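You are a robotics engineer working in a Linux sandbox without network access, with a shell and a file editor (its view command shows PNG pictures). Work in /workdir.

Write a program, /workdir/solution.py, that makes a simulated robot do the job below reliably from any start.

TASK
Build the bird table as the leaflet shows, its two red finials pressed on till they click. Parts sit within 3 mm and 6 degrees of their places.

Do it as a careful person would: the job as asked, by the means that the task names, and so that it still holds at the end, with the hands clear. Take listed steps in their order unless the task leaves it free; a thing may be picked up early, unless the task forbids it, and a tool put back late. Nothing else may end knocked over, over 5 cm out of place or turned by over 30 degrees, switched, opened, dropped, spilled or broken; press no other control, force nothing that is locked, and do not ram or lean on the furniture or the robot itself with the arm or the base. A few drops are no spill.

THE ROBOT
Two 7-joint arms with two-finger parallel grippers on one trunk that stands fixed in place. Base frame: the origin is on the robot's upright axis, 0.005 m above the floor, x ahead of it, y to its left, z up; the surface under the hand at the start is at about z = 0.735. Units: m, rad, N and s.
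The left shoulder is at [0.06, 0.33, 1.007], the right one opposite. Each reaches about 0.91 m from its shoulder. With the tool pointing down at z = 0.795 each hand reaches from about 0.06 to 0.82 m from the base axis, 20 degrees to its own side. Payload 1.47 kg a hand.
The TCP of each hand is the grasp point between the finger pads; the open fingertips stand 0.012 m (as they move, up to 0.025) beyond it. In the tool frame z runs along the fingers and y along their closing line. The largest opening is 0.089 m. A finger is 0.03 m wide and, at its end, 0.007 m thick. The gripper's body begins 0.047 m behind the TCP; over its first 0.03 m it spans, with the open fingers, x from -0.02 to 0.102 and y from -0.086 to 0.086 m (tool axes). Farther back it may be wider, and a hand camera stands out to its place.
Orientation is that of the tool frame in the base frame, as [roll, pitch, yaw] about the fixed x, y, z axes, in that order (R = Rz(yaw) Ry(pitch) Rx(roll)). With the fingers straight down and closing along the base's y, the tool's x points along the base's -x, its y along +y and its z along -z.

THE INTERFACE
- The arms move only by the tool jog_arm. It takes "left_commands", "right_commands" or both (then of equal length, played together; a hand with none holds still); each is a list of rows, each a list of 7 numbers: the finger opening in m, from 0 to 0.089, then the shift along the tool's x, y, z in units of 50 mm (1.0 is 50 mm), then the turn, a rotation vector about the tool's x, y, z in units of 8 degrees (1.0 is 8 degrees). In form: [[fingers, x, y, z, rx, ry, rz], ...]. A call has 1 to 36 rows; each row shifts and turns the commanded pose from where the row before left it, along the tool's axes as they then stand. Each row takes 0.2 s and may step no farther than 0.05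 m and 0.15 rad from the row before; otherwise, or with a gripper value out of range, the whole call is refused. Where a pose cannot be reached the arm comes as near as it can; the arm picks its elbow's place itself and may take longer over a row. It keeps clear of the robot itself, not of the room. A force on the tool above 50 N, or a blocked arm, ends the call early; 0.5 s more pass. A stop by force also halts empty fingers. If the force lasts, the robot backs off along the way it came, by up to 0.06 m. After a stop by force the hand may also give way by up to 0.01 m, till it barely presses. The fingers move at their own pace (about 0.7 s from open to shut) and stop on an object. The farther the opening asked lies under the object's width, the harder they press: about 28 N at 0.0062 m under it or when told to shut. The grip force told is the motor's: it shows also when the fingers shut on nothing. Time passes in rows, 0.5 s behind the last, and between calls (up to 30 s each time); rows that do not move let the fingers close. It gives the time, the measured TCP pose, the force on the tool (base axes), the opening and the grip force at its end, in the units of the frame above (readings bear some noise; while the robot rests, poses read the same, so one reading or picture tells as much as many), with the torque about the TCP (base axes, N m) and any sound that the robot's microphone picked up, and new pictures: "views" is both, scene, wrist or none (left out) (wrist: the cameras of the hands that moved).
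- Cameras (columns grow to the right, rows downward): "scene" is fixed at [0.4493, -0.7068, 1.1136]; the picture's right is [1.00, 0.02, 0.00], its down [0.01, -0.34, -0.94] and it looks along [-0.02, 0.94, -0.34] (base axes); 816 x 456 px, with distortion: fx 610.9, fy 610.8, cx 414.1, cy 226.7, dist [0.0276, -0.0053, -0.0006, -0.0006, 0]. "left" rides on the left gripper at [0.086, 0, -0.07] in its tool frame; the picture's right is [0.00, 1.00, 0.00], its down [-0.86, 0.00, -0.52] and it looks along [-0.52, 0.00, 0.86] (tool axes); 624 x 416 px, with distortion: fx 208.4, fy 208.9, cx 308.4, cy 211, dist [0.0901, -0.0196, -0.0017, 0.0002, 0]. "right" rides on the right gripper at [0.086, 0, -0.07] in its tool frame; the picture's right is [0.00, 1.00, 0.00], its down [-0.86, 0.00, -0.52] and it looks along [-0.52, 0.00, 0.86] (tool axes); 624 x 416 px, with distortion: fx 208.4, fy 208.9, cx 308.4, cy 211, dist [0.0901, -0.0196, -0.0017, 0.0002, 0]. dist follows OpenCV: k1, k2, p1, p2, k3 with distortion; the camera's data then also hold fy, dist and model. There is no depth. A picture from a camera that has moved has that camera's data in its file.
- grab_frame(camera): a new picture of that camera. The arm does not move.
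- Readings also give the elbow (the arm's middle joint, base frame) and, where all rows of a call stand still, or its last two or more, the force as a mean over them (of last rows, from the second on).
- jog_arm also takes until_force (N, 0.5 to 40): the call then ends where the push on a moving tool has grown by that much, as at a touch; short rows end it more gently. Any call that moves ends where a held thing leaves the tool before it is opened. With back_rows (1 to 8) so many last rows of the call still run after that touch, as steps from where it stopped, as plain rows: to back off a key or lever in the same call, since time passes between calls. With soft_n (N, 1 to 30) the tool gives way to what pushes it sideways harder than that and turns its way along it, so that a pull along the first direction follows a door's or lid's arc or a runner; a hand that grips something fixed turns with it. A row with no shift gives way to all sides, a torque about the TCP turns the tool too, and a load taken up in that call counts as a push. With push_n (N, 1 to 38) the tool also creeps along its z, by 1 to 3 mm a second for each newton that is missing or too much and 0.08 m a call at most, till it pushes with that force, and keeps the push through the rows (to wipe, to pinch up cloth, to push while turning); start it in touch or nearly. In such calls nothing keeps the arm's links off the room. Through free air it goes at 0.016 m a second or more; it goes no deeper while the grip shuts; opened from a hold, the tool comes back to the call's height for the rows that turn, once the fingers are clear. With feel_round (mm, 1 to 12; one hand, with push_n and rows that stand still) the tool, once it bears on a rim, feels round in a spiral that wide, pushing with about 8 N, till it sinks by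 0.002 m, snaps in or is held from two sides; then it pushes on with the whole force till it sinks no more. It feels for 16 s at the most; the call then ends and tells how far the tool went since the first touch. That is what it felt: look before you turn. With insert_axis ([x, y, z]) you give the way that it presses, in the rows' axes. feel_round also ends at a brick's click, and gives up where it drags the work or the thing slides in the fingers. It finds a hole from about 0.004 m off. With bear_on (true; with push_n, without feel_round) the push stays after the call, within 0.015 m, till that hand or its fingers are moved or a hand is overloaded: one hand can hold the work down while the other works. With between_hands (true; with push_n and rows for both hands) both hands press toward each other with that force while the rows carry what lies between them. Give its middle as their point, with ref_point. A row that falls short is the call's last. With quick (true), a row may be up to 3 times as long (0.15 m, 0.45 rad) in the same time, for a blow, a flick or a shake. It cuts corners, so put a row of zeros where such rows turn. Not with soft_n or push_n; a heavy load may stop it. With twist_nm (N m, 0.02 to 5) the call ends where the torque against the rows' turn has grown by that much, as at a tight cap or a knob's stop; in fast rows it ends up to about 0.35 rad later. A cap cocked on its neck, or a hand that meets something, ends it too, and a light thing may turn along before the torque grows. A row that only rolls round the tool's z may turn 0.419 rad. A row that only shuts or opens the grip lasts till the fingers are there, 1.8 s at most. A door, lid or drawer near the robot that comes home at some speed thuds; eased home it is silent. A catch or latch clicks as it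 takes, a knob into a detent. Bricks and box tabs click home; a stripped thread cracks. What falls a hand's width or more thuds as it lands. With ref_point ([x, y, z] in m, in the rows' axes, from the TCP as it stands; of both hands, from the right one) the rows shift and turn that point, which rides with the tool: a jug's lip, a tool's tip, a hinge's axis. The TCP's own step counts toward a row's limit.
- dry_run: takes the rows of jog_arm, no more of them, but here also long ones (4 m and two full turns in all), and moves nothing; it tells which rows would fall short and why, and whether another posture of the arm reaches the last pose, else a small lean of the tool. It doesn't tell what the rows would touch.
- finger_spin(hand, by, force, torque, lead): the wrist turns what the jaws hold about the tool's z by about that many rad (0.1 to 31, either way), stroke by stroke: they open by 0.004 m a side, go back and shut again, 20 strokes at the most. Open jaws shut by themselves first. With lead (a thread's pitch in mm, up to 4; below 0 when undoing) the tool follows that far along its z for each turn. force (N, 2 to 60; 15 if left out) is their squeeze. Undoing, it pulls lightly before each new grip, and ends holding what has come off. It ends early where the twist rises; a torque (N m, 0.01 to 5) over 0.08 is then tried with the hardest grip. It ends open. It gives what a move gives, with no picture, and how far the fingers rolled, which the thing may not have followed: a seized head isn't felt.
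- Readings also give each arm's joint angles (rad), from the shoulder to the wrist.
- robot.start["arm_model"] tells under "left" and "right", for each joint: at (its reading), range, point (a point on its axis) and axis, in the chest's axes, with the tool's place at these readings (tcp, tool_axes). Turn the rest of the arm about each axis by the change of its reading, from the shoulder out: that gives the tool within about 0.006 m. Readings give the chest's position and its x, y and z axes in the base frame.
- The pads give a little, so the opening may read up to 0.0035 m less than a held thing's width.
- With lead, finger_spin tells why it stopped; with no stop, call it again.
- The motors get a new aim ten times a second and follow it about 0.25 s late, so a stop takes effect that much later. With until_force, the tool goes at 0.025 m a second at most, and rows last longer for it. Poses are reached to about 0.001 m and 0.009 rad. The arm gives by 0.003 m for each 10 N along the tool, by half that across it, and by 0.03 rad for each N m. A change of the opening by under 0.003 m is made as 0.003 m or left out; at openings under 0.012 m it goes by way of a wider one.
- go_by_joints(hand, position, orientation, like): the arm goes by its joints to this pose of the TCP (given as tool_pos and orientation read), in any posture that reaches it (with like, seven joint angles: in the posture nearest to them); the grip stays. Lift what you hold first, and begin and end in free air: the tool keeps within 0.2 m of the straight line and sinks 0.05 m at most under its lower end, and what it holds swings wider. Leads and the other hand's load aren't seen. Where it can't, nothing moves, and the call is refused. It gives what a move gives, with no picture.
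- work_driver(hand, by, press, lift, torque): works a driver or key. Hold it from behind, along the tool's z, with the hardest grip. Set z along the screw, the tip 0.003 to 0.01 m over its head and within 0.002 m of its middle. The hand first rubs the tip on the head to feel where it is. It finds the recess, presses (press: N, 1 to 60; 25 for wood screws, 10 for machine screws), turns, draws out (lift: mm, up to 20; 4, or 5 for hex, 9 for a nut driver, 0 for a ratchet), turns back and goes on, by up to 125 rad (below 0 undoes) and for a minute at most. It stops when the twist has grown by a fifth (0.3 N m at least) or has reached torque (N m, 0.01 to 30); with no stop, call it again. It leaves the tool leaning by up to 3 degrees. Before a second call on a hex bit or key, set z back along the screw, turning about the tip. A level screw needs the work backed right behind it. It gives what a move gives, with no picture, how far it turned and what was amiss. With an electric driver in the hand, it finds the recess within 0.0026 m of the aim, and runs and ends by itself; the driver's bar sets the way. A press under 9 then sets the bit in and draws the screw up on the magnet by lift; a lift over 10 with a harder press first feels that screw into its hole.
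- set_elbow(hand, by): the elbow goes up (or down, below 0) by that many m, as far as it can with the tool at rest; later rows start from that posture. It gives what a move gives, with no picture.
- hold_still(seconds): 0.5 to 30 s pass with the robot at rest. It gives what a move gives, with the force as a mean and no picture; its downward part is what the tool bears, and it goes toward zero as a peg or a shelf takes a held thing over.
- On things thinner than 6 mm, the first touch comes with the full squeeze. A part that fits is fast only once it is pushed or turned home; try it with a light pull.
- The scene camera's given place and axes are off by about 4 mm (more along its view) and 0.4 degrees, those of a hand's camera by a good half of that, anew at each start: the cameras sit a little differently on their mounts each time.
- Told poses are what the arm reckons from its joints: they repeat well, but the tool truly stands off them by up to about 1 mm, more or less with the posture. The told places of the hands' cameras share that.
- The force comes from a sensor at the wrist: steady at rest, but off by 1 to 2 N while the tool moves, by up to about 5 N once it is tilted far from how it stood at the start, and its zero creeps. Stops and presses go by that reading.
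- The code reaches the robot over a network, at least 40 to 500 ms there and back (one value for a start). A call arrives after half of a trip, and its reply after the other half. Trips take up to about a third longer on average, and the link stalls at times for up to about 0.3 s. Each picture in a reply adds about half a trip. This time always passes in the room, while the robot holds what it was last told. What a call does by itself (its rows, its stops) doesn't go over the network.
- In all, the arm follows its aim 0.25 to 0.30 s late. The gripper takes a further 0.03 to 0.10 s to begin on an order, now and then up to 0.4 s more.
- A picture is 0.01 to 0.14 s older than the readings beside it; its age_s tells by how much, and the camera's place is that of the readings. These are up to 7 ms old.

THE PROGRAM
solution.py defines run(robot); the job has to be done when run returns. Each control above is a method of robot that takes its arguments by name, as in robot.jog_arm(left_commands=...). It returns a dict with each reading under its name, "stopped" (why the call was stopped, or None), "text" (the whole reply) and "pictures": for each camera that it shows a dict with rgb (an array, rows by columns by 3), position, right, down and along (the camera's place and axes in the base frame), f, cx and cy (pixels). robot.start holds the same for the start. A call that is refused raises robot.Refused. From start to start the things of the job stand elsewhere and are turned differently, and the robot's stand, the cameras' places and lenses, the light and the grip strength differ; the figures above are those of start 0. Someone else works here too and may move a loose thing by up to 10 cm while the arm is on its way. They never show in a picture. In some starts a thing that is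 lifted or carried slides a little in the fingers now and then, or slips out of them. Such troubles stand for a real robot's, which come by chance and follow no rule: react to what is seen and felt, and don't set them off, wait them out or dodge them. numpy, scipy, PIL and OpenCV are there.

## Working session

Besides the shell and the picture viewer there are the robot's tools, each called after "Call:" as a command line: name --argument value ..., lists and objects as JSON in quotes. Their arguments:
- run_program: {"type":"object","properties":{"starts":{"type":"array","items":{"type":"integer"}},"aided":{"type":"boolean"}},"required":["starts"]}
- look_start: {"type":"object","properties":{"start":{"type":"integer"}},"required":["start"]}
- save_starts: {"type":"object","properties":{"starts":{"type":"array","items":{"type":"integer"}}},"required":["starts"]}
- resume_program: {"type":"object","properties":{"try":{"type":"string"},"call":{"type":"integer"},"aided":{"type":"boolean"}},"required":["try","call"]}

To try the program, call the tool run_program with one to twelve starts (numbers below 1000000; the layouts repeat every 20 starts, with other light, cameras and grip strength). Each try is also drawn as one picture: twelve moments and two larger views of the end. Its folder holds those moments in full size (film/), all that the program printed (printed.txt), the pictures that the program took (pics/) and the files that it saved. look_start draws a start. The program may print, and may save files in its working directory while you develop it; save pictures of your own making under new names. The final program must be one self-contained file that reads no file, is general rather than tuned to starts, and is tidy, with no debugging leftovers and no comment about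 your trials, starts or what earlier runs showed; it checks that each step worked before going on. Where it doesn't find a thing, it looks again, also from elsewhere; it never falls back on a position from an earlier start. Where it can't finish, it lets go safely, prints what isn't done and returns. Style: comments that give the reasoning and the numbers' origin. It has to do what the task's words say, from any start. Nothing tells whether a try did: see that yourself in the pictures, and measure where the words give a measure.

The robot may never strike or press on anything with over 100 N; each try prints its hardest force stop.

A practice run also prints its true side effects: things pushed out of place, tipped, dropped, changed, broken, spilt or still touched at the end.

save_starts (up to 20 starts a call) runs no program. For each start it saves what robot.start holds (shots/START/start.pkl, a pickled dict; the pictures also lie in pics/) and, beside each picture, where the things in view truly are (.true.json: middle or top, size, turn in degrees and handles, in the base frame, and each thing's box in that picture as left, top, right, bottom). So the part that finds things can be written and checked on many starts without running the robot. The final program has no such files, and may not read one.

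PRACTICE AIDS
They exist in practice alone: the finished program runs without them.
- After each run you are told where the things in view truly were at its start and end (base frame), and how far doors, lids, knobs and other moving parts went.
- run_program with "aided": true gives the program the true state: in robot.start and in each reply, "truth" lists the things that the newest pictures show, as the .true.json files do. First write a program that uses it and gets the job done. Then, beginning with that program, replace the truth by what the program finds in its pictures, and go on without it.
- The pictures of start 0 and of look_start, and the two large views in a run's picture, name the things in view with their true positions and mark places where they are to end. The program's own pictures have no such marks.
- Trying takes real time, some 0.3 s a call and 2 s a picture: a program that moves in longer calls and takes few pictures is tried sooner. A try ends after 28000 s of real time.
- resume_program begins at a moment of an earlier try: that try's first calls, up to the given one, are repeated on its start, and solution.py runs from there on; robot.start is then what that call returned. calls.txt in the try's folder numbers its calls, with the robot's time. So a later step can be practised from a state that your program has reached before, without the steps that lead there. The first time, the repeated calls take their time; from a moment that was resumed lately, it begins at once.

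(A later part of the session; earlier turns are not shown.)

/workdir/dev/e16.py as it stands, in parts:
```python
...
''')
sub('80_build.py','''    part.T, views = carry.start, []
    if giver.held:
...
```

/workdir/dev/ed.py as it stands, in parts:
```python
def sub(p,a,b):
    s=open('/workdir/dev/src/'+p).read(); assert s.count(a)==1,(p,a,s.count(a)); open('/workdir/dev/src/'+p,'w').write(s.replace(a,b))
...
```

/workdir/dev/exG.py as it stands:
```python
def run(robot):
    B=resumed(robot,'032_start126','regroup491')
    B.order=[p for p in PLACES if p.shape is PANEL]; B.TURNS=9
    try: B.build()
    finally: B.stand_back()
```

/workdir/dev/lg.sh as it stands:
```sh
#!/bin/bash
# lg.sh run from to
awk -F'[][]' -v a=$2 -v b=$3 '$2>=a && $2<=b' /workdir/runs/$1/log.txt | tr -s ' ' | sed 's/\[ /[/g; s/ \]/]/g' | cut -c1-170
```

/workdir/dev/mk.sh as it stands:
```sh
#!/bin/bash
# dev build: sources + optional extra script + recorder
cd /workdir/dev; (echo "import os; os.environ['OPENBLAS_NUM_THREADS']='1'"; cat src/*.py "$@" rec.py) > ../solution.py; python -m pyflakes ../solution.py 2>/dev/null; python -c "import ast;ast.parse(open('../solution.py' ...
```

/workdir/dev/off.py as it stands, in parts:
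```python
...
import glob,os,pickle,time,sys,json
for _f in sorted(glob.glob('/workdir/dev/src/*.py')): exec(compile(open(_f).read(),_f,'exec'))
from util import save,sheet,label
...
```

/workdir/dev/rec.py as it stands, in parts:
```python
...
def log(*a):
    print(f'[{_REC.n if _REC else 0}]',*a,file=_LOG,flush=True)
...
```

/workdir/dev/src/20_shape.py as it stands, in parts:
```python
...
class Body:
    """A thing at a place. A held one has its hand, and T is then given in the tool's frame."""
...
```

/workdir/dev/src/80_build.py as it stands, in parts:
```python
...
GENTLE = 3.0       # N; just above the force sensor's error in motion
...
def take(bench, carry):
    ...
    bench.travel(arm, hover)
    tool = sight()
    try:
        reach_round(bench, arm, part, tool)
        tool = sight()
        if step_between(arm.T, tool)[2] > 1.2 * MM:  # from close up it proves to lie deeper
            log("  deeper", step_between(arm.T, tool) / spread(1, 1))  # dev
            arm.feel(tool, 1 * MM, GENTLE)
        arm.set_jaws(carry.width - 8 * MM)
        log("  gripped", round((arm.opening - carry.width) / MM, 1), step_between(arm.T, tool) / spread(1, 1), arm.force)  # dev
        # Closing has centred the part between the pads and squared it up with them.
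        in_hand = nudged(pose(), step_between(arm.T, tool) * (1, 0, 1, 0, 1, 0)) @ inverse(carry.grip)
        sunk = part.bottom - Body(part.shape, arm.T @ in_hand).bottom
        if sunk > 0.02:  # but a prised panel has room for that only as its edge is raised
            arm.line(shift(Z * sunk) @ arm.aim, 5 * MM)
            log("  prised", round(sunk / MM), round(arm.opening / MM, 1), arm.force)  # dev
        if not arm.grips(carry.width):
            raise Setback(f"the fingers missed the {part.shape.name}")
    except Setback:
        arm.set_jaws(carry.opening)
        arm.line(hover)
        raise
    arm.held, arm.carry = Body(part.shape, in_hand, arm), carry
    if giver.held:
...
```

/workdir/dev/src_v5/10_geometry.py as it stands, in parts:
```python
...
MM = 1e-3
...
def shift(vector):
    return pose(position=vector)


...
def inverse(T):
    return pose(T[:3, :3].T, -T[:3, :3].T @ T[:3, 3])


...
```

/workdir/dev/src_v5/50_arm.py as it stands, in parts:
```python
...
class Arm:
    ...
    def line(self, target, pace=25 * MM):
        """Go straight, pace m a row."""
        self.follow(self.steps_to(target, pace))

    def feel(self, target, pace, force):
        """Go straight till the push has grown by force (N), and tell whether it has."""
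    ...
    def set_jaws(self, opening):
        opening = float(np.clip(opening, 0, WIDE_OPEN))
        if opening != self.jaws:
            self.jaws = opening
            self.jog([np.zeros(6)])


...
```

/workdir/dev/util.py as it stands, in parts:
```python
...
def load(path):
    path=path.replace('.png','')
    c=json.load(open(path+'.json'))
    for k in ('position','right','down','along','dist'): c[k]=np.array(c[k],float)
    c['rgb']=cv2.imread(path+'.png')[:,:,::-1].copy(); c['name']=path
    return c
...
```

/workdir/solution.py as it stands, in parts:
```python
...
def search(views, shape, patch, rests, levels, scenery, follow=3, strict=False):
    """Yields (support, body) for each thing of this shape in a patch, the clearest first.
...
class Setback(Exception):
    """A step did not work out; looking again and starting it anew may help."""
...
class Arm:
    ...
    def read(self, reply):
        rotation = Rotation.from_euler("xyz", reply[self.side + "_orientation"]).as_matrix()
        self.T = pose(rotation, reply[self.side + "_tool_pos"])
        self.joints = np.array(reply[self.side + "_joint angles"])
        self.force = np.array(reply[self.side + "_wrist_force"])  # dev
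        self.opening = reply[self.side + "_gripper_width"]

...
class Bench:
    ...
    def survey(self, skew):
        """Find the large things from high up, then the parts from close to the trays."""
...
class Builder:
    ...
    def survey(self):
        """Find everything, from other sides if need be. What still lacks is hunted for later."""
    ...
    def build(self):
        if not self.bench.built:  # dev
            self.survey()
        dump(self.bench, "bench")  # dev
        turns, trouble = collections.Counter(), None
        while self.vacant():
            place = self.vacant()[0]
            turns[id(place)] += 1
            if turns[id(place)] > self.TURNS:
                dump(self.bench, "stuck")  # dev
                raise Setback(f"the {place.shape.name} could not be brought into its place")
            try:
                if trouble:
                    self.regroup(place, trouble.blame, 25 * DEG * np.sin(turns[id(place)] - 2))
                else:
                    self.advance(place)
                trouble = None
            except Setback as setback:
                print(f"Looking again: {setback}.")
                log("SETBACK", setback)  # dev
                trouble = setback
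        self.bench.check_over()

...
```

```bash
cd /workdir/dev; python - <<'E'
from ed import *
sub('80_build.py','''        arm.set_jaws(carry.width - 8 * MM)
''','''        prise = part.bottom - Body(part.shape, tool @ inverse(carry.grip)).bottom
        if prise > 0.02:  # the lower finger is wedged as far under an upturned panel as it goes
            arm.feel(shift(tool[:3, 2] * (7, 7, 2) * MM) @ arm.aim, 1 * MM, GENTLE)
        arm.set_jaws(carry.width - 8 * MM)
''')
sub('80_build.py','''        sunk = part.bottom - Body(part.shape, arm.T @ in_hand).bottom
        if sunk > 0.02:  # but a prised panel has room for that only as its edge is raised
            arm.line(shift(Z * sunk) @ arm.aim, 5 * MM)
            log("  prised", round(sunk / MM)''','''        if prise > 0.02:  # the panel has room for that only as its edge is raised
            arm.line(shift(Z * prise) @ arm.aim, 5 * MM)
            log("  prised", round(prise / MM)''')
E
./mk.sh exG.py
python - <<'E'
import pickle,glob,numpy as np
np.set_printoptions(precision=2,suppress=True,linewidth=200)
ok=[];
for d in sorted(glob.glob('/workdir/runs/03[0-3]_*')):
    with open(d+'/rec.pkl','rb') as f:
        while True:
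            try: n,k,o=pickle.load(f)
            except EOFError: break
            if n=='start': rng=o.get('arm_model',{}).get('right',{}).get('range')
            if n=='go_by_joints':
                if isinstance(o,str): print(d[-3:],k['hand'],np.array(k['position']),np.array(k['like']),o[:50])
                else: ok.append(k['like'])
ok=np.array(ok); print(len(ok),np.sort(ok[:,3])[-12:]); print(rng)
E
```

```text
101 left [0.11 0.26 1.  ] [ 1.2  -1.15 -0.08  2.69 -0.07  1.93 -1.94] it found no way there; nothing moved
101 left [0.08 0.41 0.99] [-1.31 -1.22 -0.12  2.74 -0.    1.93 -1.74] it found no way there; nothing moved
101 left [0.18 0.33 0.94] [ 2.   -1.99  0.19  3.08 -0.44  2.4   1.96] it found no way there; nothing moved
101 left [0.16 0.32 0.99] [ 1.52 -1.59  0.16  2.91 -0.39  2.11  1.22] it found no way there; nothing moved
101 left [0.15 0.26 0.94] [ 2.78 -1.99  0.2   3.08 -0.43  2.43  2.  ] it found no way there; nothing moved
101 left [0.12 0.26 1.  ] [ 2.25 -1.54  0.17  2.86 -0.37  2.12  1.22] it found no way there; nothing moved
101 left [0.46 0.18 0.88] [ 0.8   0.16 -0.01  2.31 -1.03  1.21  2.44] it found no way there; nothing moved
102 left [0.43 0.31 0.89] [-0.47  0.07  0.01  2.42  0.98  1.34 -2.52] it found no way there; nothing moved
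102 left [0.1  0.45 0.96] [-1.42 -1.2  -0.05  2.85  0.08  1.69 -1.78] it found no way there; nothing moved
102 left [0.1  0.45 0.96] [-1.42 -1.2  -0.05  2.85  0.08  1.69 -1.78] it found no way there; nothing moved
102 left [0.09 0.45 0.96] [-1.48 -1.19 -0.06  2.84  0.07  1.7  -1.79] it found no way there; nothing moved
102 left [0.09 0.45 0.96] [-1.48 -1.19 -0.06  2.84  0.07  1.7  -1.79] it found no way there; nothing moved
103 right [ 0.17 -0.39  0.92] [ 1.2  -1.89  0.1   3.15 -0.48  2.22  1.99] it found no way there; nothing moved
103 right [ 0.15 -0.37  0.98] [ 0.73 -1.53  0.08  2.91 -0.36  2.02  1.71] it found no way there; nothing moved
103 right [ 0.14 -0.42  0.92] [-2.77 -1.97 -0.12  3.14  0.46  2.35 -2.06] it found no way there; nothing moved
103 right [ 0.12 -0.48  0.99] [-2.1  -1.14 -0.05  2.84  0.54  1.78 -2.15] it found no way there; nothing moved
103 right [ 0.12 -0.48  0.99] [-2.1  -1.14 -0.05  2.84  0.54  1.78 -2.15] it found no way there; nothing moved
103 right [ 0.16 -0.37  0.92] [-2.37 -1.92 -0.11  3.13  0.43  2.36 -2.16] it found no way there; nothing moved
103 right [ 0.14 -0.39  1.01] [-2.04 -1.4  -0.11  2.84  0.42  2.14 -2.25] it found no way there; nothing moved
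103 right [ 0.18 -0.28  0.92] [-1.45 -2.02 -0.14  3.16  0.5   2.33 -1.92] it found no way there; nothing moved
103 right [ 0.18 -0.28  0.92] [-1.45 -2.02 -0.14  3.16  0.5   2.33 -1.92] it found no way there; nothing moved
103 right [ 0.18 -0.33  0.88] [-0.07 -1.56  0.02  3.15  0.04  1.6   0.33] it found no way there; nothing moved
103 right [ 0.18 -0.33  0.88] [-0.07 -1.56  0.02  3.15  0.04  1.6   0.33] it found no way there; nothing moved
103 right [ 0.18 -0.33  0.92] [ 1.67 -1.83  0.08  3.14 -0.47  2.19  2.06] it found no way there; nothing moved
103 right [ 0.13 -0.33  0.93] [ 0.92 -1.46  0.05  3.   -0.2   1.94  1.  ] it found no way there; nothing moved
103 right [ 0.05 -0.24  0.97] [ 1.   -1.14  0.06  2.79  0.24  1.91  0.24] it found no way there; nothing moved
103 left [0.17 0.41 0.95] [-0.85 -1.22 -0.05  2.89  0.1   1.61 -1.71] it found no way there; nothing moved
103 left [0.17 0.41 0.95] [-0.85 -1.22 -0.05  2.89  0.1   1.61 -1.71] it found no way there; nothing moved
103 right [ 0.21 -0.38  0.95] [-0.71 -1.49 -0.01  2.98  0.25  1.58  1.86] it found no way there; nothing moved
103 right [ 0.19 -0.31  0.92] [ 0.28 -1.22  0.04  2.95 -0.07  1.58  2.11] it found no way there; nothing moved
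103 right [ 0.19 -0.31  0.92] [ 0.28 -1.22  0.04  2.95 -0.07  1.58  2.11] it found no way there; nothing moved
103 right [ 0.15 -0.41  0.92] [-1.73 -1.23 -0.05  3.02  0.4   1.78 -2.32] it found no way there; nothing moved
103 right [ 0.16 -0.37  0.92] [-0.58 -1.28 -0.02  2.98  0.07  1.65 -1.94] it found no way there; nothing moved
103 right [ 0.19 -0.35  0.93] [ 0.   -1.3  -0.01  2.96 -0.1   1.59 -1.75] it found no way there; nothing moved
103 right [ 0.14 -0.31  0.92] [ 2.44 -1.73  0.06  3.08 -0.26  2.34  2.58] it found no way there; nothing moved
103 right [ 0.13 -0.28  0.93] [ 1.51 -1.53  0.03  3.01 -0.26  1.93  0.51] it found no way there; nothing moved
103 right [ 0.17 -0.28  0.94] [ 1.04 -1.42  0.01  2.97 -0.26  1.73 -0.53] it found no way there; nothing moved
103 right [ 0.2  -0.33  0.95] [ 0.26 -1.78 -0.01  3.04 -0.15  1.65 -2.62] it found no way there; nothing moved
103 right [ 0.2  -0.33  0.95] [ 0.26 -1.78 -0.01  3.04 -0.15  1.65 -2.62] it found no way there; nothing moved
103 right [ 0.2  -0.34  0.96] [ 0.03 -1.59 -0.01  2.99 -0.05  1.6  -1.67] it found no way there; nothing moved
103 right [ 0.09 -0.31  0.95] [ 0.57 -1.25  0.02  2.9   0.    1.98 -0.11] it found no way there; nothing moved
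103 right [ 0.18 -0.31  0.94] [-0.25 -0.89 -0.03  2.79  0.18  1.72 -1.32] it found no way there; nothing moved
103 right [ 0.08 -0.25  0.97] [ 1.05 -1.1   0.03  2.78  0.1   1.9   0.01] it found no way there; nothing moved
103 right [ 0.14 -0.38  0.92] [-2.23 -1.6  -0.05  3.09  0.35  2.14 -2.39] it found no way there; nothing moved
103 right [ 0.14 -0.44  1.02] [-1.82 -1.07 -0.02  2.69  0.42  1.93 -2.29] it found no way there; nothing moved
103 right [ 0.2  -0.36  0.95] [-0.57 -1.69  0.    3.03  0.2   1.63  2.31] it found no way there; nothing moved
103 right [ 0.2  -0.36  0.95] [-0.57 -1.69  0.    3.03  0.2   1.63  2.31] it found no way there; nothing moved
103 right [ 0.21 -0.37  0.96] [-0.56 -1.46  0.    2.94  0.2   1.58  1.91] it found no way there; nothing moved
103 right [ 0.16 -0.38  0.92] [-2.23 -1.88 -0.09  3.13  0.45  2.28 -2.1 ] it found no way there; nothing moved
103 right [ 0.16 -0.41  0.99] [-1.47 -1.05 -0.08  2.77  0.36  1.88 -2.41] it found no way there; nothing moved
103 right [ 0.16 -0.41  0.99] [-1.47 -1.05 -0.08  2.77  0.36  1.88 -2.41] it found no way there; nothing moved
103 right [ 0.17 -0.29  0.92] [-1.51 -1.9  -0.1   3.13  0.45  2.31 -2.12] it found no way there; nothing moved
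103 right [ 0.17 -0.32  1.  ] [-1.31 -1.39 -0.09  2.85  0.43  2.11 -2.25] it found no way there; nothing moved
103 left [0.16 0.39 0.98] [-0.53 -1.12 -0.05  2.74  0.01  1.8  -1.89] it found no way there; nothing moved
103 left [0.1  0.42 0.96] [-1.21 -1.22 -0.06  2.83  0.02  1.81 -1.84] it found no way there; nothing moved
103 left [0.1  0.42 0.96] [-1.21 -1.22 -0.06  2.83  0.02  1.81 -1.84] it found no way there; nothing moved
103 left [0.15 0.25 0.92] [ 2.53 -1.97  0.13  3.15 -0.49  2.3   1.96] it found no way there; nothing moved
103 left [0.13 0.25 0.99] [ 2.06 -1.5   0.13  2.91 -0.41  2.02  1.23] it found no way there; nothing moved
103 left [0.18 0.33 0.92] [ 1.75 -1.95  0.11  3.16 -0.49  2.25  1.94] it found no way there; nothing moved
103 left [0.18 0.32 0.97] [ 1.33 -1.53  0.1   2.96 -0.42  1.99  1.23] it found no way there; nothing moved
103 right [ 0.16 -0.29  0.92] [-1.56 -1.92 -0.11  3.13  0.43  2.34 -2.15] it found no way there; nothing moved
103 right [ 0.14 -0.33  0.98] [-1.32 -1.55 -0.09  2.89  0.32  2.1  -1.37] it found no way there; nothing moved
103 right [ 0.16 -0.37  0.92] [-2.28 -1.9  -0.1   3.13  0.44  2.31 -2.12] it found no way there; nothing moved
103 right [ 0.16 -0.37  0.92] [-2.28 -1.9  -0.1   3.13  0.44  2.31 -2.12] it found no way there; nothing moved
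103 left [0.19 0.35 0.97] [-0.28 -1.16 -0.06  2.79  0.09  1.69 -1.72] it found no way there; nothing moved
103 left [0.19 0.35 0.97] [-0.28 -1.16 -0.06  2.79  0.09  1.69 -1.72] it found no way there; nothing moved
103 left [0.15 0.41 0.95] [-0.96 -1.26 -0.06  2.88  0.1   1.69 -1.68] it found no way there; nothing moved
103 left [0.15 0.41 0.95] [-0.96 -1.26 -0.06  2.88  0.1   1.69 -1.68] it found no way there; nothing moved
103 right [ 0.16 -0.27  1.03] [ 0.98 -1.18  0.07  2.65 -0.21  1.89  1.52] it found no way there; nothing moved
103 right [ 0.17 -0.33  0.92] [ 1.9  -1.91  0.1   3.13 -0.44  2.34  2.14] it found no way there; nothing moved
103 right [ 0.11 -0.3   1.  ] [ 1.27 -1.33  0.09  2.77 -0.16  2.05  1.11] it found no way there; nothing moved
103 left [0.17 0.28 0.92] [-1.43 -1.99 -0.13  3.15  0.48  2.33 -1.98] it found no way there; nothing moved
103 left [0.14 0.31 0.95] [-0.86 -1.58 -0.1   2.97  0.28  2.01 -1.85] it found no way there; nothing moved
103 left [0.15 0.41 0.95] [-0.95 -1.26 -0.07  2.88  0.09  1.7  -1.68] it found no way there; nothing moved
103 left [0.15 0.41 0.95] [-0.95 -1.26 -0.07  2.88  0.09  1.7  -1.68] it found no way there; nothing moved
103 right [ 0.16 -0.25  0.92] [ 2.47 -2.01  0.14  3.16 -0.5   2.3   1.9 ] it found no way there; nothing moved
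103 right [ 0.15 -0.29  0.98] [ 1.69 -1.62  0.1   2.91 -0.38  2.08  1.65] it found no way there; nothing moved
103 right [ 0.18 -0.31  1.03] [ 0.61 -1.18  0.05  2.65 -0.22  1.88  1.51] it found no way there; nothing moved
103 right [ 0.18 -0.31  1.03] [ 0.61 -1.18  0.05  2.65 -0.22  1.88  1.51] it found no way there; nothing moved
103 left [0.15 0.25 0.92] [ 2.53 -1.97  0.13  3.15 -0.49  2.29  1.96] it found no way there; nothing moved
103 left [0.13 0.25 0.99] [ 2.06 -1.51  0.13  2.91 -0.41  2.02  1.22] it found no way there; nothing moved
103 left [0.18 0.33 0.92] [ 1.75 -1.94  0.11  3.16 -0.49  2.25  1.94] it found no way there; nothing moved
103 left [0.18 0.32 0.97] [ 1.32 -1.53  0.1   2.96 -0.42  1.98  1.23] it found no way there; nothing moved
103 right [ 0.16 -0.29  0.92] [-1.56 -1.92 -0.1   3.13  0.43  2.34 -2.14] it found no way there; nothing moved
103 right [ 0.14 -0.33  0.98] [-1.32 -1.55 -0.09  2.89  0.32  2.11 -1.37] it found no way there; nothing moved
103 right [ 0.16 -0.37  0.92] [-2.28 -1.9  -0.1   3.13  0.44  2.31 -2.12] it found no way there; nothing moved
103 right [ 0.13 -0.38  0.98] [-1.86 -1.54 -0.09  2.89  0.33  2.08 -1.35] it found no way there; nothing moved
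103 left [0.1  0.46 0.95] [-1.42 -1.18 -0.06  2.86  0.09  1.62 -1.75] it found no way there; nothing moved
103 left [0.1  0.46 0.95] [-1.42 -1.18 -0.06  2.86  0.09  1.62 -1.75] it found no way there; nothing moved
103 left [0.17 0.41 0.95] [-0.85 -1.22 -0.05  2.89  0.1   1.61 -1.71] it found no way there; nothing moved
103 left [0.17 0.41 0.95] [-0.85 -1.22 -0.05  2.89  0.1   1.61 -1.71] it found no way there; nothing moved
103 left [0.12 0.26 0.98] [ 1.16 -1.13 -0.05  2.74 -0.1   1.87 -2.03] it found no way there; nothing moved
103 left [0.12 0.26 0.98] [ 1.16 -1.13 -0.05  2.74 -0.1   1.87 -2.03] it found no way there; nothing moved
104 left [0.14 0.39 1.01] [-0.61 -1.13 -0.1   2.67 -0.    1.89 -1.78] it found no way there; nothing moved
104 right [ 0.16 -0.47  0.94] [-1.72 -1.23 -0.06  3.02  0.52  1.58 -1.98] it found no way there; nothing moved
104 right [ 0.16 -0.47  0.94] [-1.72 -1.23 -0.06  3.02  0.52  1.58 -1.98] it found no way there; nothing moved
104 right [ 0.16 -0.47  0.94] [-1.72 -1.23 -0.06  3.02  0.52  1.58 -1.98] it found no way there; nothing moved
104 right [ 0.17 -0.36  0.94] [ 1.61 -1.97  0.17  3.11 -0.47  2.34  1.92] it found no way there; nothing moved
104 right [ 0.12 -0.35  0.92] [ 0.18 -1.58  0.04  3.04 -0.09  1.92  0.02] it found no way there; nothing moved
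104 right [ 0.16 -0.36  0.92] [-0.53 -1.38 -0.02  3.01  0.1   1.71 -0.93] it found no way there; nothing moved
104 right [ 0.13 -0.32  0.96] [ 0.29 -1.23  0.06  2.84 -0.01  1.9  -0.25] it found no way there; nothing moved
104 right [ 0.13 -0.32  0.96] [ 0.29 -1.23  0.06  2.84 -0.01  1.9  -0.25] it found no way there; nothing moved
104 right [ 0.15 -0.27  0.94] [ 2.91 -1.92  0.14  3.06 -0.35  2.47  2.27] it found no way there; nothing moved
104 right [ 0.09 -0.32  0.96] [ 1.95 -1.5   0.1   2.91 -0.13  2.19  1.11] it found no way there; nothing moved
104 left [0.18 0.36 1.  ] [-0.37 -1.15 -0.1   2.73  0.07  1.78 -1.69] it found no way there; nothing moved
104 left [0.18 0.36 1.  ] [-0.37 -1.15 -0.1   2.73  0.07  1.78 -1.69] it found no way there; nothing moved
104 left [0.13 0.41 0.98] [-1.06 -1.25 -0.1   2.81  0.08  1.79 -1.64] it found no way there; nothing moved
104 left [0.13 0.41 0.98] [-1.06 -1.25 -0.1   2.81  0.08  1.79 -1.64] it found no way there; nothing moved
104 right [ 0.2  -0.36  0.94] [ 1.11 -1.8   0.1   3.14 -0.53  1.97  1.73] it found no way there; nothing moved
104 right [ 0.2  -0.36  0.94] [ 1.11 -1.8   0.1   3.14 -0.53  1.97  1.73] it found no way there; nothing moved
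104 right [ 0.16 -0.43  0.94] [-2.07 -1.82 -0.1   3.14  0.53  1.99 -1.72] it found no way there; nothing moved
104 right [ 0.16 -0.46  0.97] [-1.73 -1.19 -0.08  2.91  0.5   1.7  -2.04] it found no way there; nothing moved
104 right [ 0.16 -0.46  0.97] [-1.73 -1.19 -0.08  2.91  0.5   1.7  -2.04] it found no way there; nothing moved
104 right [ 0.19 -0.39  0.94] [-1.76 -1.94 -0.13  3.16  0.53  2.04 -1.61] it found no way there; nothing moved
104 right [ 0.18 -0.39  0.99] [-1.52 -1.49 -0.15  2.93  0.47  1.89 -1.84] it found no way there; nothing moved
104 left [0.2  0.32 0.94] [ 1.45 -1.93  0.13  3.15 -0.53  2.08  1.67] it found no way there; nothing moved
104 left [0.19 0.32 0.98] [ 1.12 -1.53  0.1   2.94 -0.45  1.88  1.03] it found no way there; nothing moved
104 right [ 0.2  -0.38  0.94] [ 0.96 -1.93  0.12  3.16 -0.53  2.01  1.59] it found no way there; nothing moved
104 right [ 0.15 -0.36  0.9 ] [-0.32 -1.65  0.03  3.12  0.01  1.73 -0.05] it found no way there; nothing moved
104 right [ 0.19 -0.39  0.91] [-0.96 -1.51 -0.02  3.1   0.28  1.6  -0.86] it found no way there; nothing moved
104 right [ 0.2  -0.34  0.94] [ 1.35 -1.98  0.14  3.16 -0.53  2.07  1.59] it found no way there; nothing moved
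104 right [ 0.16 -0.35  0.94] [ 0.66 -1.59  0.11  3.02 -0.27  1.89  0.62] it found no way there; nothing moved
104 right [ 0.17 -0.24  0.94] [ 2.11 -2.01  0.15  3.16 -0.53  2.1   1.58] it found no way there; nothing moved
104 right [ 0.15 -0.28  0.95] [ 1.34 -1.59  0.11  3.   -0.26  1.89  0.62] it found no way there; nothing moved
104 left [0.19 0.38 0.94] [-1.79 -1.96 -0.14  3.15  0.53  2.1  -1.65] it found no way there; nothing moved
104 left [0.16 0.37 0.95] [-1.27 -1.62 -0.12  3.    0.31  1.87 -1.57] it found no way there; nothing moved
104 right [ 0.17 -0.24  0.94] [ 2.12 -2.01  0.15  3.16 -0.53  2.1   1.57] it found no way there; nothing moved
104 right [ 0.17 -0.24  0.94] [ 2.12 -2.01  0.15  3.16 -0.53  2.1   1.57] it found no way there; nothing moved
104 right [ 0.2  -0.34  0.94] [ 1.36 -1.98  0.14  3.16 -0.53  2.07  1.59] it found no way there; nothing moved
104 right [ 0.18 -0.35  0.99] [ 0.85 -1.6   0.1   2.91 -0.4   1.91  1.42] it found no way there; nothing moved
104 left [0.19 0.38 0.94] [-1.79 -1.97 -0.14  3.15  0.53  2.11 -1.65] it found no way there; nothing moved
104 left [0.16 0.37 0.95] [-1.27 -1.62 -0.12  3.    0.31  1.87 -1.58] it found no way there; nothing moved
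104 right [ 0.2  -0.38  0.94] [ 0.92 -1.88  0.11  3.16 -0.54  1.95  1.6 ] it found no way there; nothing moved
104 right [ 0.2  -0.38  0.94] [ 0.92 -1.88  0.11  3.16 -0.54  1.95  1.6 ] it found no way there; nothing moved
104 right [ 0.17 -0.43  0.94] [-2.03 -1.9  -0.11  3.16  0.53  1.97 -1.59] it found no way there; nothing moved
104 right [ 0.17 -0.43  0.94] [-2.03 -1.9  -0.11  3.16  0.53  1.97 -1.59] it found no way there; nothing moved
104 right [ 0.17 -0.44  0.97] [-1.84 -1.54 -0.11  3.02  0.52  1.8  -1.75] it found no way there; nothing moved
< truncated 24 characters >0.94] [-1.76 -1.94 -0.13  3.16  0.53  2.04 -1.61] it found no way there; nothing moved
104 right [ 0.18 -0.4   1.  ] [-1.54 -1.46 -0.14  2.91  0.47  1.89 -1.84] it found no way there; nothing moved
104 left [0.2  0.32 0.94] [ 1.45 -1.93  0.13  3.15 -0.53  2.08  1.67] it found no way there; nothing moved
104 left [0.19 0.32 0.98] [ 1.12 -1.52  0.1   2.94 -0.45  1.88  1.04] it found no way there; nothing moved
104 right [ 0.12 -0.32  0.91] [ 0.07 -1.56  0.03  3.06  0.04  1.86  0.12] it found no way there; nothing moved
104 right [ 0.12 -0.32  0.91] [ 0.07 -1.56  0.03  3.06  0.04  1.86  0.12] it found no way there; nothing moved
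104 right [ 0.14 -0.3   0.97] [ 0.27 -1.17  0.08  2.8   0.02  1.88 -0.23] it found no way there; nothing moved
104 right [ 0.16 -0.26  0.94] [ 2.66 -2.02  0.19  3.1  -0.46  2.41  1.92] it found no way there; nothing moved
104 right [ 0.12 -0.31  0.96] [ 1.77 -1.58  0.13  2.93 -0.21  2.14  0.86] it found no way there; nothing moved
104 left [0.18 0.36 1.  ] [-0.37 -1.15 -0.1   2.73  0.07  1.77 -1.69] it found no way there; nothing moved
104 left [0.18 0.36 1.  ] [-0.37 -1.15 -0.1   2.73  0.07  1.77 -1.69] it found no way there; nothing moved
104 left [0.13 0.41 0.98] [-1.04 -1.25 -0.1   2.81  0.08  1.79 -1.64] it found no way there; nothing moved
104 left [0.13 0.41 0.98] [-1.04 -1.25 -0.1   2.81  0.08  1.79 -1.64] it found no way there; nothing moved
105 left [0.19 0.29 0.94] [-1.13 -1.87 -0.11  3.14  0.53  2.05 -1.72] it found no way there; nothing moved
105 left [0.18 0.31 0.95] [-0.63 -1.55 -0.09  3.    0.31  1.82 -1.66] it found no way there; nothing moved
105 left [0.68 0.31 1.03] [ 0.21  0.34 -0.02  1.53 -0.53  1.12 -1.75] it found no way there; nothing moved
105 left [0.73 0.12 1.02] [ 0.38  0.58 -0.06  1.2  -0.09  1.07  0.41] it found no way there; nothing moved
105 left [0.68 0.31 1.03] [ 0.21  0.34 -0.02  1.53 -0.53  1.12 -1.75] it found no way there; nothing moved
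106 right [ 0.18 -0.34  0.9 ] [-0.14 -1.54  0.05  3.09  0.05  1.63  0.12] it found no way there; nothing moved
106 right [ 0.18 -0.34  0.9 ] [-0.14 -1.54  0.05  3.09  0.05  1.63  0.12] it found no way there; nothing moved
106 right [ 0.2  -0.34  0.94] [ 1.35 -1.98  0.14  3.16 -0.53  2.07  1.59] it found no way there; nothing moved
106 right [ 0.16 -0.34  0.95] [ 0.66 -1.55  0.11  2.99 -0.25  1.87  0.64] it found no way there; nothing moved
106 right [ 0.2  -0.24  0.94] [ 1.3  -1.07  0.05  2.95 -0.48  1.59  2.16] it found no way there; nothing moved
106 right [ 0.2  -0.24  0.94] [ 1.3  -1.07  0.05  2.95 -0.48  1.59  2.16] it found no way there; nothing moved
106 right [ 0.2  -0.24  0.94] [ 1.3  -1.07  0.05  2.95 -0.48  1.59  2.16] it found no way there; nothing moved
106 right [ 0.07 -0.31  0.93] [ 0.67 -1.52  0.04  3.    0.06  2.06  0.08] it found no way there; nothing moved
106 right [ 0.15 -0.29  0.93] [-0.27 -1.3  -0.03  2.98  0.25  1.81 -1.02] it found no way there; nothing moved
106 right [ 0.23 -0.32  0.97] [ 0.15 -1.55 -0.03  2.99 -0.08  1.45 -2.92] it found no way there; nothing moved
106 right [ 0.23 -0.32  0.97] [ 0.15 -1.55 -0.03  2.99 -0.08  1.45 -2.92] it found no way there; nothing moved
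106 right [ 0.23 -0.32  0.97] [ 0.15 -1.55 -0.03  2.99 -0.08  1.45 -2.92] it found no way there; nothing moved
106 right [ 0.07 -0.28  0.98] [ 0.84 -1.16  0.04  2.79  0.09  2.02  0.03] it found no way there; nothing moved
106 right [ 0.07 -0.28  0.98] [ 0.84 -1.16  0.04  2.79  0.09  2.02  0.03] it found no way there; nothing moved
106 right [ 0.08 -0.42  1.  ] [-1.88 -0.99  0.01  2.68  0.19  1.95  0.22] it found no way there; nothing moved
106 right [ 0.08 -0.42  1.  ] [-1.88 -0.99  0.01  2.68  0.19  1.95  0.22] it found no way there; nothing moved
106 left [0.53 0.06 1.05] [ 0.37  0.25  0.03  1.51  0.31  1.44 -0.4 ] it found no way there; nothing moved
106 right [ 0.15 -0.3   0.92] [ 0.13 -1.44  0.03  3.01  0.09  1.75  0.23] it found no way there; nothing moved
106 right [ 0.15 -0.3   0.92] [ 0.13 -1.44  0.03  3.01  0.09  1.75  0.23] it found no way there; nothing moved
106 right [ 0.18 -0.34  0.94] [ 1.89 -2.02  0.19  3.1  -0.47  2.39  1.9 ] it found no way there; nothing moved
106 right [ 0.12 -0.34  0.96] [ 1.09 -1.57  0.12  2.92 -0.22  2.12  0.86] it found no way there; nothing moved
106 right [ 0.07 -0.3   1.03] [ 2.02 -1.32  0.13  2.67 -0.11  2.18  1.19] it found no way there; nothing moved
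107 left [0.18 0.4  0.93] [ 1.03 -1.95  0.13  3.15 -0.52  2.15  1.75] it found no way there; nothing moved
107 left [0.16 0.38 0.99] [ 0.6  -1.58  0.1   2.9  -0.39  1.97  1.53] it found no way there; nothing moved
107 left [0.07 0.44 0.98] [-1.59 -1.2  -0.09  2.8   0.07  1.76 -1.73] it found no way there; nothing moved
107 left [0.07 0.44 0.98] [-1.59 -1.2  -0.09  2.8   0.07  1.76 -1.73] it found no way there; nothing moved
107 left [0.14 0.41 0.97] [-1.   -1.25 -0.08  2.83  0.09  1.75 -1.66] it found no way there; nothing moved
107 left [0.14 0.41 0.97] [-1.   -1.25 -0.08  2.83  0.09  1.75 -1.66] it found no way there; nothing moved
107 left [0.17 0.28 0.93] [-1.52 -1.99 -0.16  3.11  0.46  2.38 -1.99] it found no way there; nothing moved
107 left [0.14 0.31 0.97] [-0.93 -1.58 -0.12  2.93  0.27  2.06 -1.85] it found no way there; nothing moved
107 left [0.11 0.25 0.99] [ 1.23 -1.13 -0.06  2.73 -0.07  1.87 -1.98] it found no way there; nothing moved
107 left [0.06 0.41 0.98] [-1.36 -1.19 -0.06  2.77 -0.05  1.89 -1.92] it found no way there; nothing moved
107 left [0.13 0.41 1.  ] [-0.66 -1.08 -0.06  2.68 -0.06  1.87 -1.97] it found no way there; nothing moved
107 right [ 0.03 -0.41  1.03] [-1.79 -1.14  0.03  2.61 -0.06  1.98  1.86] it found no way there; nothing moved
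107 right [ 0.03 -0.41  1.03] [-1.79 -1.14  0.03  2.61 -0.06  1.98  1.86] it found no way there; nothing moved
107 right [ 0.06 -0.33  1.06] [ 1.84 -1.27  0.12  2.57 -0.02  2.32  1.43] it found no way there; nothing moved
107 left [0.19 0.33 0.93] [-1.55 -1.96 -0.13  3.15  0.52  2.15 -1.74] it found no way there; nothing moved
107 left [0.17 0.35 0.96] [-1.05 -1.58 -0.1   2.98  0.31  1.89 -1.68] it found no way there; nothing moved
107 left [0.19 0.29 0.93] [ 1.87 -1.97  0.14  3.15 -0.52  2.17  1.74] it found no way there; nothing moved
107 left [0.18 0.28 0.99] [ 1.47 -1.52  0.13  2.92 -0.44  1.93  1.07] it found no way there; nothing moved
107 left [0.18 0.33 0.93] [ 1.71 -1.91  0.12  3.13 -0.49  2.22  1.91] it found no way there; nothing moved
107 left [0.18 0.31 0.98] [ 1.29 -1.51  0.11  2.93 -0.42  1.97  1.2 ] it found no way there; nothing moved
107 left [0.18 0.23 0.93] [ 1.67 -1.44  0.06  3.08 -0.51  1.7   1.9 ] it found no way there; nothing moved
107 left [0.18 0.23 0.93] [ 1.67 -1.44  0.06  3.08 -0.51  1.7   1.9 ] it found no way there; nothing moved
107 left [0.2  0.33 0.93] [-1.37 -1.87 -0.1   3.15  0.53  2.05 -1.75] it found no way there; nothing moved
107 left [0.18 0.33 0.94] [-0.3  -1.37 -0.05  2.95  0.13  1.67 -1.55] it found no way there; nothing moved
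107 left [0.18 0.33 0.94] [-0.3  -1.37 -0.05  2.95  0.13  1.67 -1.55] it found no way there; nothing moved
107 left [0.15 0.41 0.96] [-0.93 -1.24 -0.07  2.85  0.1   1.7  -1.67] it found no way there; nothing moved
107 left [0.15 0.41 0.96] [-0.93 -1.24 -0.07  2.85  0.1   1.7  -1.67] it found no way there; nothing moved
107 left [0.16 0.28 0.93] [ 2.69 -2.01  0.18  3.09 -0.4   2.5   2.13] it found no way there; nothing moved
107 left [0.14 0.29 0.97] [ 2.16 -1.67  0.16  2.97 -0.35  2.2   1.34] it found no way there; nothing moved
107 left [0.16 0.34 0.93] [ 2.47 -1.92  0.12  3.05 -0.26  2.55  2.51] it found no way there; nothing moved
107 left [0.12 0.32 0.98] [ 1.86 -1.53  0.11  2.9  -0.25  2.21  1.6 ] it found no way there; nothing moved
107 left [0.15 0.26 0.93] [ 3.03 -2.02  0.19  3.08 -0.36  2.56  2.2 ] it found no way there; nothing moved
107 left [0.12 0.27 1.  ] [ 2.44 -1.57  0.18  2.87 -0.32  2.21  1.36] it found no way there; nothing moved
107 right [ 0.16 -0.25  0.93] [ 2.41 -1.97  0.14  3.13 -0.5   2.26  1.86] it found no way there; nothing moved
107 right [ 0.15 -0.29  0.99] [ 1.66 -1.58  0.1   2.89 -0.38  2.05  1.63] it found no way there; nothing moved
107 right [ 0.19 -0.33  0.93] [ 1.64 -1.94  0.13  3.13 -0.5   2.22  1.86] it found no way there; nothing moved
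107 right [ 0.13 -0.29  1.01] [ 1.19 -1.33  0.12  2.74 -0.21  1.97  0.91] it found no way there; nothing moved
107 right [ 0.16 -0.25  0.93] [ 2.42 -1.97  0.14  3.13 -0.5   2.26  1.86] it found no way there; nothing moved
107 right [ 0.15 -0.29  0.99] [ 1.66 -1.59  0.1   2.89 -0.38  2.05  1.64] it found no way there; nothing moved
107 left [0.15 0.41 0.96] [-0.94 -1.24 -0.07  2.85  0.1   1.7  -1.67] it found no way there; nothing moved
107 left [0.15 0.41 0.96] [-0.94 -1.24 -0.07  2.85  0.1   1.7  -1.67] it found no way there; nothing moved
107 right [ 0.19 -0.33  0.93] [ 1.65 -1.95  0.13  3.13 -0.5   2.23  1.86] it found no way there; nothing moved
107 right [ 0.16 -0.34  0.99] [ 1.05 -1.57  0.11  2.9  -0.37  2.02  1.61] it found no way there; nothing moved
109 left [0.58 0.04 1.08] [ 0.51  0.45  0.    1.12 -0.    1.57 -2.11] it found no way there; nothing moved
109 right [0.48 0.09 1.03] [ 0.42  0.22  0.02  2.15  1.9   1.27 -2.43] it found no way there; nothing moved
109 right [ 0.21 -0.33  0.93] [ 1.25 -1.84  0.1   3.16 -0.53  1.95  1.68] it found no way there; nothing moved
109 right [ 0.17 -0.34  0.93] [ 0.59 -1.47  0.06  3.01 -0.25  1.77  0.71] it found no way there; nothing moved
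109 right [ 0.05 -0.24  0.98] [ 0.98 -1.13  0.07  2.77  0.22  1.92  0.21] it found no way there; nothing moved
109 right [ 0.09 -0.24  1.01] [ 0.67 -1.    0.05  2.64  0.18  1.99  0.18] it found no way there; nothing moved
110 right [ 0.17 -0.39  0.92] [ 1.21 -1.89  0.1   3.15 -0.48  2.23  2.  ] it found no way there; nothing moved
110 right [ 0.15 -0.37  0.98] [ 0.73 -1.53  0.07  2.91 -0.36  2.02  1.72] it found no way there; nothing moved
110 right [ 0.14 -0.42  0.92] [-2.78 -1.97 -0.12  3.14  0.46  2.36 -2.07] it found no way there; nothing moved
110 right [ 0.12 -0.48  0.99] [-2.11 -1.14 -0.05  2.84  0.54  1.79 -2.15] it found no way there; nothing moved
110 right [ 0.12 -0.48  0.99] [-2.11 -1.14 -0.05  2.84  0.54  1.79 -2.15] it found no way there; nothing moved
110 right [ 0.16 -0.37  0.92] [-2.38 -1.92 -0.11  3.13  0.43  2.37 -2.17] it found no way there; nothing moved
110 right [ 0.14 -0.39  1.01] [-2.05 -1.4  -0.11  2.84  0.42  2.14 -2.25] it found no way there; nothing moved
110 right [ 0.18 -0.28  0.92] [-1.45 -2.02 -0.14  3.16  0.5   2.33 -1.92] it found no way there; nothing moved
110 right [ 0.18 -0.28  0.92] [-1.45 -2.02 -0.14  3.16  0.5   2.33 -1.92] it found no way there; nothing moved
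110 left [0.15 0.25 0.92] [ 2.63 -2.    0.13  3.15 -0.48  2.35  1.99] it found no way there; nothing moved
110 left [0.13 0.25 0.99] [ 2.13 -1.53  0.13  2.91 -0.4   2.06  1.24] it found no way there; nothing moved
110 left [0.07 0.43 1.  ] [-1.3  -1.11 -0.09  2.7  -0.04  1.87 -1.91] it found no way there; nothing moved
110 left [0.06 0.41 0.97] [-1.38 -1.2  -0.06  2.79 -0.05  1.88 -1.95] it found no way there; nothing moved
110 left [0.13 0.41 0.99] [-0.68 -1.1  -0.06  2.71 -0.06  1.86 -1.98] it found no way there; nothing moved
110 left [0.16 0.29 0.92] [ 2.26 -1.89  0.1   3.13 -0.45  2.3   2.11] it found no way there; nothing moved
110 left [0.19 0.26 0.97] [ 1.86 -1.48  0.08  3.02 -0.57  1.97  1.37] it found no way there; nothing moved
112 right [0.34 0.12 0.92] [ 1.27  0.15 -0.01  2.16 -1.06  0.88 -1.14] it found no way there; nothing moved
112 right [0.32 0.1  0.87] [ 1.    0.07  0.01  2.45 -0.43  0.23 -0.63] it found no way there; nothing moved
116 left [0.13 0.41 0.99] [-0.68 -1.09 -0.05  2.7  -0.07  1.86 -1.98] it found no way there; nothing moved
116 left [0.06 0.41 0.97] [-1.38 -1.2  -0.06  2.79 -0.05  1.88 -1.94] it found no way there; nothing moved
116 right [ 0.18 -0.28  0.92] [-1.44 -2.02 -0.14  3.16  0.5   2.32 -1.91] it found no way there; nothing moved
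116 right [ 0.18 -0.28  0.92] [-1.44 -2.02 -0.14  3.16  0.5   2.32 -1.91] it found no way there; nothing moved
116 left [0.15 0.25 0.92] [ 2.63 -1.99  0.14  3.15 -0.47  2.35  2.  ] it found no way there; nothing moved
116 left [0.13 0.25 0.99] [ 2.13 -1.53  0.14  2.91 -0.4   2.06  1.25] it found no way there; nothing moved
117 right [0.62 0.08 1.02] [ 0.7   0.71 -0.01  0.91 -0.21  1.37 -2.18] it found no way there; nothing moved
117 right [ 0.68 -0.05  1.02] [ 0.42  0.74 -0.01  0.86  0.03  1.43 -0.21] it found no way there; nothing moved
117 right [0.62 0.08 1.02] [ 0.7   0.71 -0.01  0.91 -0.21  1.37 -2.18] it found no way there; nothing moved
118 left [ 0.34 -0.19  0.93] [ 1.38  0.61 -0.03  1.43 -0.73  1.44 -1.04] it found no way there; nothing moved
118 left [ 0.34 -0.19  0.93] [ 1.38  0.61 -0.03  1.43 -0.73  1.44 -1.04] it found no way there; nothing moved
124 left [0.62 0.49 0.97] [-0.48  0.34  0.02  1.66  0.56  1.18  1.39] it found no way there; nothing moved
124 left [0.71 0.43 0.95] [-0.16  0.64 -0.01  1.2   0.05  1.24 -0.21] it found no way there; nothing moved
124 right [ 0.4  -0.19  0.86] [ 0.74 -0.09  0.01  2.62 -1.07  0.94 -0.79] it found no way there; nothing moved
124 left [ 0.34 -0.1   0.81] [ 1.16  0.29 -0.02  2.3  -1.6   0.57 -0.83] it found no way there; nothing moved
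127 left [ 0.34 -0.    0.82] [ 1.11  0.08 -0.01  2.55 -1.46  0.69 -0.77] it found no way there; nothing moved
128 left [0.69 0.1  1.01] [0.28 0.57 0.01 1.19 0.22 1.23 2.13] it found no way there; nothing moved
128 left [0.55 0.07 0.96] [ 0.48  0.27  0.    1.72 -0.01  1.14 -2.32] it found no way there; nothing moved
128 left [ 0.52 -0.01  1.  ] [-0.17 -0.03  0.8   2.25 -0.08  0.29 -0.46] it found no way there; nothing moved
128 left [ 0.43 -0.18  0.84] [ 1.16  0.54 -0.05  1.83 -1.14  0.74 -1.15] it found no way there; nothing moved
129 left [0.62 0.06 1.08] [ 0.54  0.42 -0.01  1.2  -0.23  1.4  -2.04] it found no way there; nothing moved
129 left [0.68 0.25 1.08] [ 0.14  0.56 -0.01  0.95 -0.01  1.58 -0.  ] it found no way there; nothing moved
131 right [0.33 0.08 0.87] [ 0.94  0.06  0.06  2.38 -0.06  0.41 -0.69] it found no way there; nothing moved
137 right [0.63 0.12 0.97] [ 0.74  0.92 -0.01  0.72 -0.22  1.36 -2.12] it found no way there; nothing moved
137 right [0.63 0.12 0.97] [ 0.74  0.92 -0.01  0.72 -0.22  1.36 -2.12] it found no way there; nothing moved
157 right [0.62 0.08 1.02] [ 0.71  0.71 -0.01  0.91 -0.21  1.37 -2.17] it found no way there; nothing moved
157 right [ 0.68 -0.05  1.02] [ 0.43  0.74 -0.02  0.86  0.03  1.43 -0.21] it found no way there; nothing moved
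126 right [0.24 0.03 0.93] [ 0.25 -0.72  0.92  3.04 -0.41 -0.36  2.87] it found no way there; nothing moved
126 right [0.24 0.03 0.93] [ 0.25 -0.72  0.92  3.04 -0.41 -0.36  2.87] it found no way there; nothing moved
6311 [3.15 3.15 3.15 3.15 3.15 3.15 3.16 3.16 3.16 3.16 3.16 3.16]
[[-3.05433, 3.05433], [-2.02458, 2.05949], [-3.05433, 3.05433], [-0.05236, 3.15905], [-3.05433, 3.05433], [-1.65806, 3.10669], [-3.05433, 3.05433]]
```

Call:
resume_program --try "032_start126" --call 491

```text
start 126: the program ran to its end; ended at 1074 s after 73 calls; force stops 0; side effects: none; picture: runs/034_start126/film.png
truly, at the start (base frame, m): bird table floor middle [0.555, 0.181, 0.755], turned 21.0 degrees; long rim slat middle [0.342, -0.052, 0.772], turned -86.0 degrees; short rim slat middle [0.461, -0.154, 0.772], turned 23.0 degrees; long rim slat middle [0.385, -0.049, 0.772], turned -86.0 degrees; short rim slat middle [0.394, -0.185, 0.772], turned -86.0 degrees; blue seed dish middle [0.465, -0.22, 0.77], turned -86.0 degrees; apple peg middle [0.538, -0.23, 0.793], turned -86.0 degrees; turned post middle [0.334, 0.383, 0.823], turned -92.0 degrees; turned post middle [0.404, 0.381, 0.823], turned -92.0 degrees; turned post middle [0.474, 0.379, 0.823], turned -92.0 degrees; turned post middle [0.544, 0.377, 0.823], turned -92.0 degrees; wall plate beam middle [0.53, -0.07, 0.765], turned -86.0 degrees; bird table gable middle [0.43, -0.056, 0.778], turned 4.0 degrees; green roof panel middle [0.347, 0.543, 0.767], turned -92.0 degrees; wall plate beam middle [0.58, -0.067, 0.765], turned -86.0 degrees; bird table gable middle [0.48, -0.052, 0.778], turned 4.0 degrees
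truly, at the end (base frame, m): bird table floor middle [0.557, 0.18, 0.755], turned 21.0 degrees; long rim slat middle [0.58, 0.121, 0.771], turned 21.0 degrees; short rim slat middle [0.64, 0.212, 0.771], turned 111.0 degrees; long rim slat middle [0.534, 0.24, 0.771], turned 21.0 degrees; short rim slat middle [0.474, 0.148, 0.771], turned 111.0 degrees; blue seed dish middle [0.529, 0.169, 0.771], turned 78.0 degrees; apple peg middle [0.592, 0.194, 0.786], turned 0.0 degrees; turned post middle [0.463, 0.202, 0.815], turned 10.0 degrees; turned post middle [0.612, 0.26, 0.815], turned -62.0 degrees; turned post middle [0.502, 0.1, 0.815], turned -170.0 degrees; turned post middle [0.652, 0.157, 0.815], turned 47.0 degrees; wall plate beam middle [0.538, 0.231, 0.861], turned 21.0 degrees; bird table gable middle [0.483, 0.151, 0.891], turned -159.0 degrees; green roof panel middle [0.538, 0.231, 0.899], turned -159.0 degrees; bird table gable middle [0.632, 0.208, 0.891], turned 21.0 degrees; green roof panel middle [0.577, 0.128, 0.899], turned 21.0 degrees
Looking again: go_by_joints was refused: it found no way there; nothing moved.
```

```bash
cd /workdir/dev; ./lg.sh 034_start126 15 60 | cut -c1-140
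```

```text
[15] floor [-0.01 0.13 0.06 -0. 0.04 -0.09] 0.65 2.1
[15] PLAN roof panel True 17.0 ('right', [54, 48], [128.0, 4.0, 4.0]) ('left', [48, 2], [-0.0, 1.0, 40.0])
[21] confirm 0.82 [0.39 -0.55 0.02] rival 0.82 0
[24] touched [0.74 1.99 -1.55 -0.02 -0.15 0.02] room 1.75 error -0.9
[26] confirm 0.74 [-0.05 -0.11 1.14] rival 0.69 0
[28] gripped 12.4 [-0.47 -1.17 -5.28 0.29 -0.25 0.03] [0. 0.4 0.3]
[29] prised 123 8.9 [0.5 0.7 -0.5]
[31] in hand 0.47 [-0.1 0.13 0. -0.22 -0.36 -0.11] loose 0.57 [-0.08 0.02 4.46 -0.09 -1.08 0.02] 
[36] in hand 0.16 [-0.02 0.58 0. 0.03 -0.02 0.37] loose 0.63 [2.56 0.72 6.79 -1.15 -5.34 1.09] SLID
[41] in the air (np.float64(0.7580713036972077), np.float64(0.9830508474576272)) [-5.36 -9.01 -3.46 -0.24 -1.91 5.08]
[44] in the air (np.float64(0.7048040869916542), np.float64(1.9473365617433416)) [-5.43 -9.04 -3.38 -0.29 -2. 5.11]
[45] gripped 0.3 [-0.59 -0.06 -0.12 -0.07 -0.01 -0.25] [-0.3 0.1 -0.4]
[48] in hand 0.65 [-0. 0.24 0.01 -0.06 0.01 -0.27] loose 0.72 [-0.44 0.21 0.18 -0.08 0.53 -0.28] 
[54] in hand 0.61 [0.22 0.17 0.03 0.25 0.49 0.25] loose 0.75 [-0.2 0.22 0.86 -0.13 0.4 0.04] 
[54] floor [-0.07 -0.46 -0.09 0. -0.01 0.06] 0.27 0.2
[56] in hand 0.61 [-0.17 -0.22 0.02 -0.11 -0.21 -0.17] loose 0.62 [-0.4 -0.13 0.37 -0.21 -0.28 -0.23] 
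[56] floor [0.13 0.04 -0.06 -0.01 -0.03 0.02] 0.3 0.2
[56] mates 2 [-0.06 -0.81 0.18 -0. -0.05 0.08]
[58] down 3.0 [-0.54 1.32 -0.45] [-0.6 0.9 -0.8]
[58] TAPS roof panel 1 -0.4
```

```bash
cd /workdir/dev; cat > head.txt <<'E'
"""Builds the bird table of the leaflet with two arms, and presses its finials home.

The kit is known by its shapes alone. Everything on the table is found by fitting those shapes
to the edges in pictures from the hand cameras, which calibrates the cameras as well. Then, for
each place in the leaflet's order:

  1. a hand and a grip are chosen that suit both the part as it lies and its place; if there is
     none, the part is first put down elsewhere, or passed from hand to hand;
  2. the part is looked at again just before the fingers close, and watched while it is carried;
  3. it is set in by touch, with a few newtons, till it is felt at the depth of its seat;
  4. two more pictures have to show it seated, and a finial has to be heard to click.

Whatever goes wrong raises a Setback. The hands are then freed, the table is looked over where it
happened, and the step is planned anew from what is seen.
"""

E
cat > mkfinal.py <<'E'
import glob,re,ast,sys
s=open('/workdir/dev/head.txt').read()+''.join(open(f).read() for f in sorted(glob.glob('/workdir/dev/src/*.py')))
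a="        if not self.bench.built:  # dev\n            self.survey()\n"; assert a in s
s=s.replace(a,"        self.survey()\n")
s=''.join(l for l in s.splitlines(True) if not l.rstrip().endswith('# dev')).rstrip()+'\n'
ast.parse(s); assert not re.search(r'\b(log|dump|note|desc)\(|_REC|open\(',s)
out=sys.argv[1] if len(sys.argv)>1 else '/workdir/solution.py'
open(out,'w').write(s); print(out,len(s.splitlines()),'lines; longest',max(map(len,s.splitlines())),'; over 100:',sum(len(l)>100 for l in s.splitlines()))
E
python mkfinal.py /workdir/tmp/final.py; python -m pyflakes /workdir/tmp/final.py; ./mk.sh; du -sh ../runs; df -h /workdir | tail -1
```

```text
/workdir/tmp/final.py 2402 lines; longest 104 ; over 100: 12
6.3G	../runs
/dev/vda        252G  7.9G   74G  10% /
python3.13: No module named pyflakes
```

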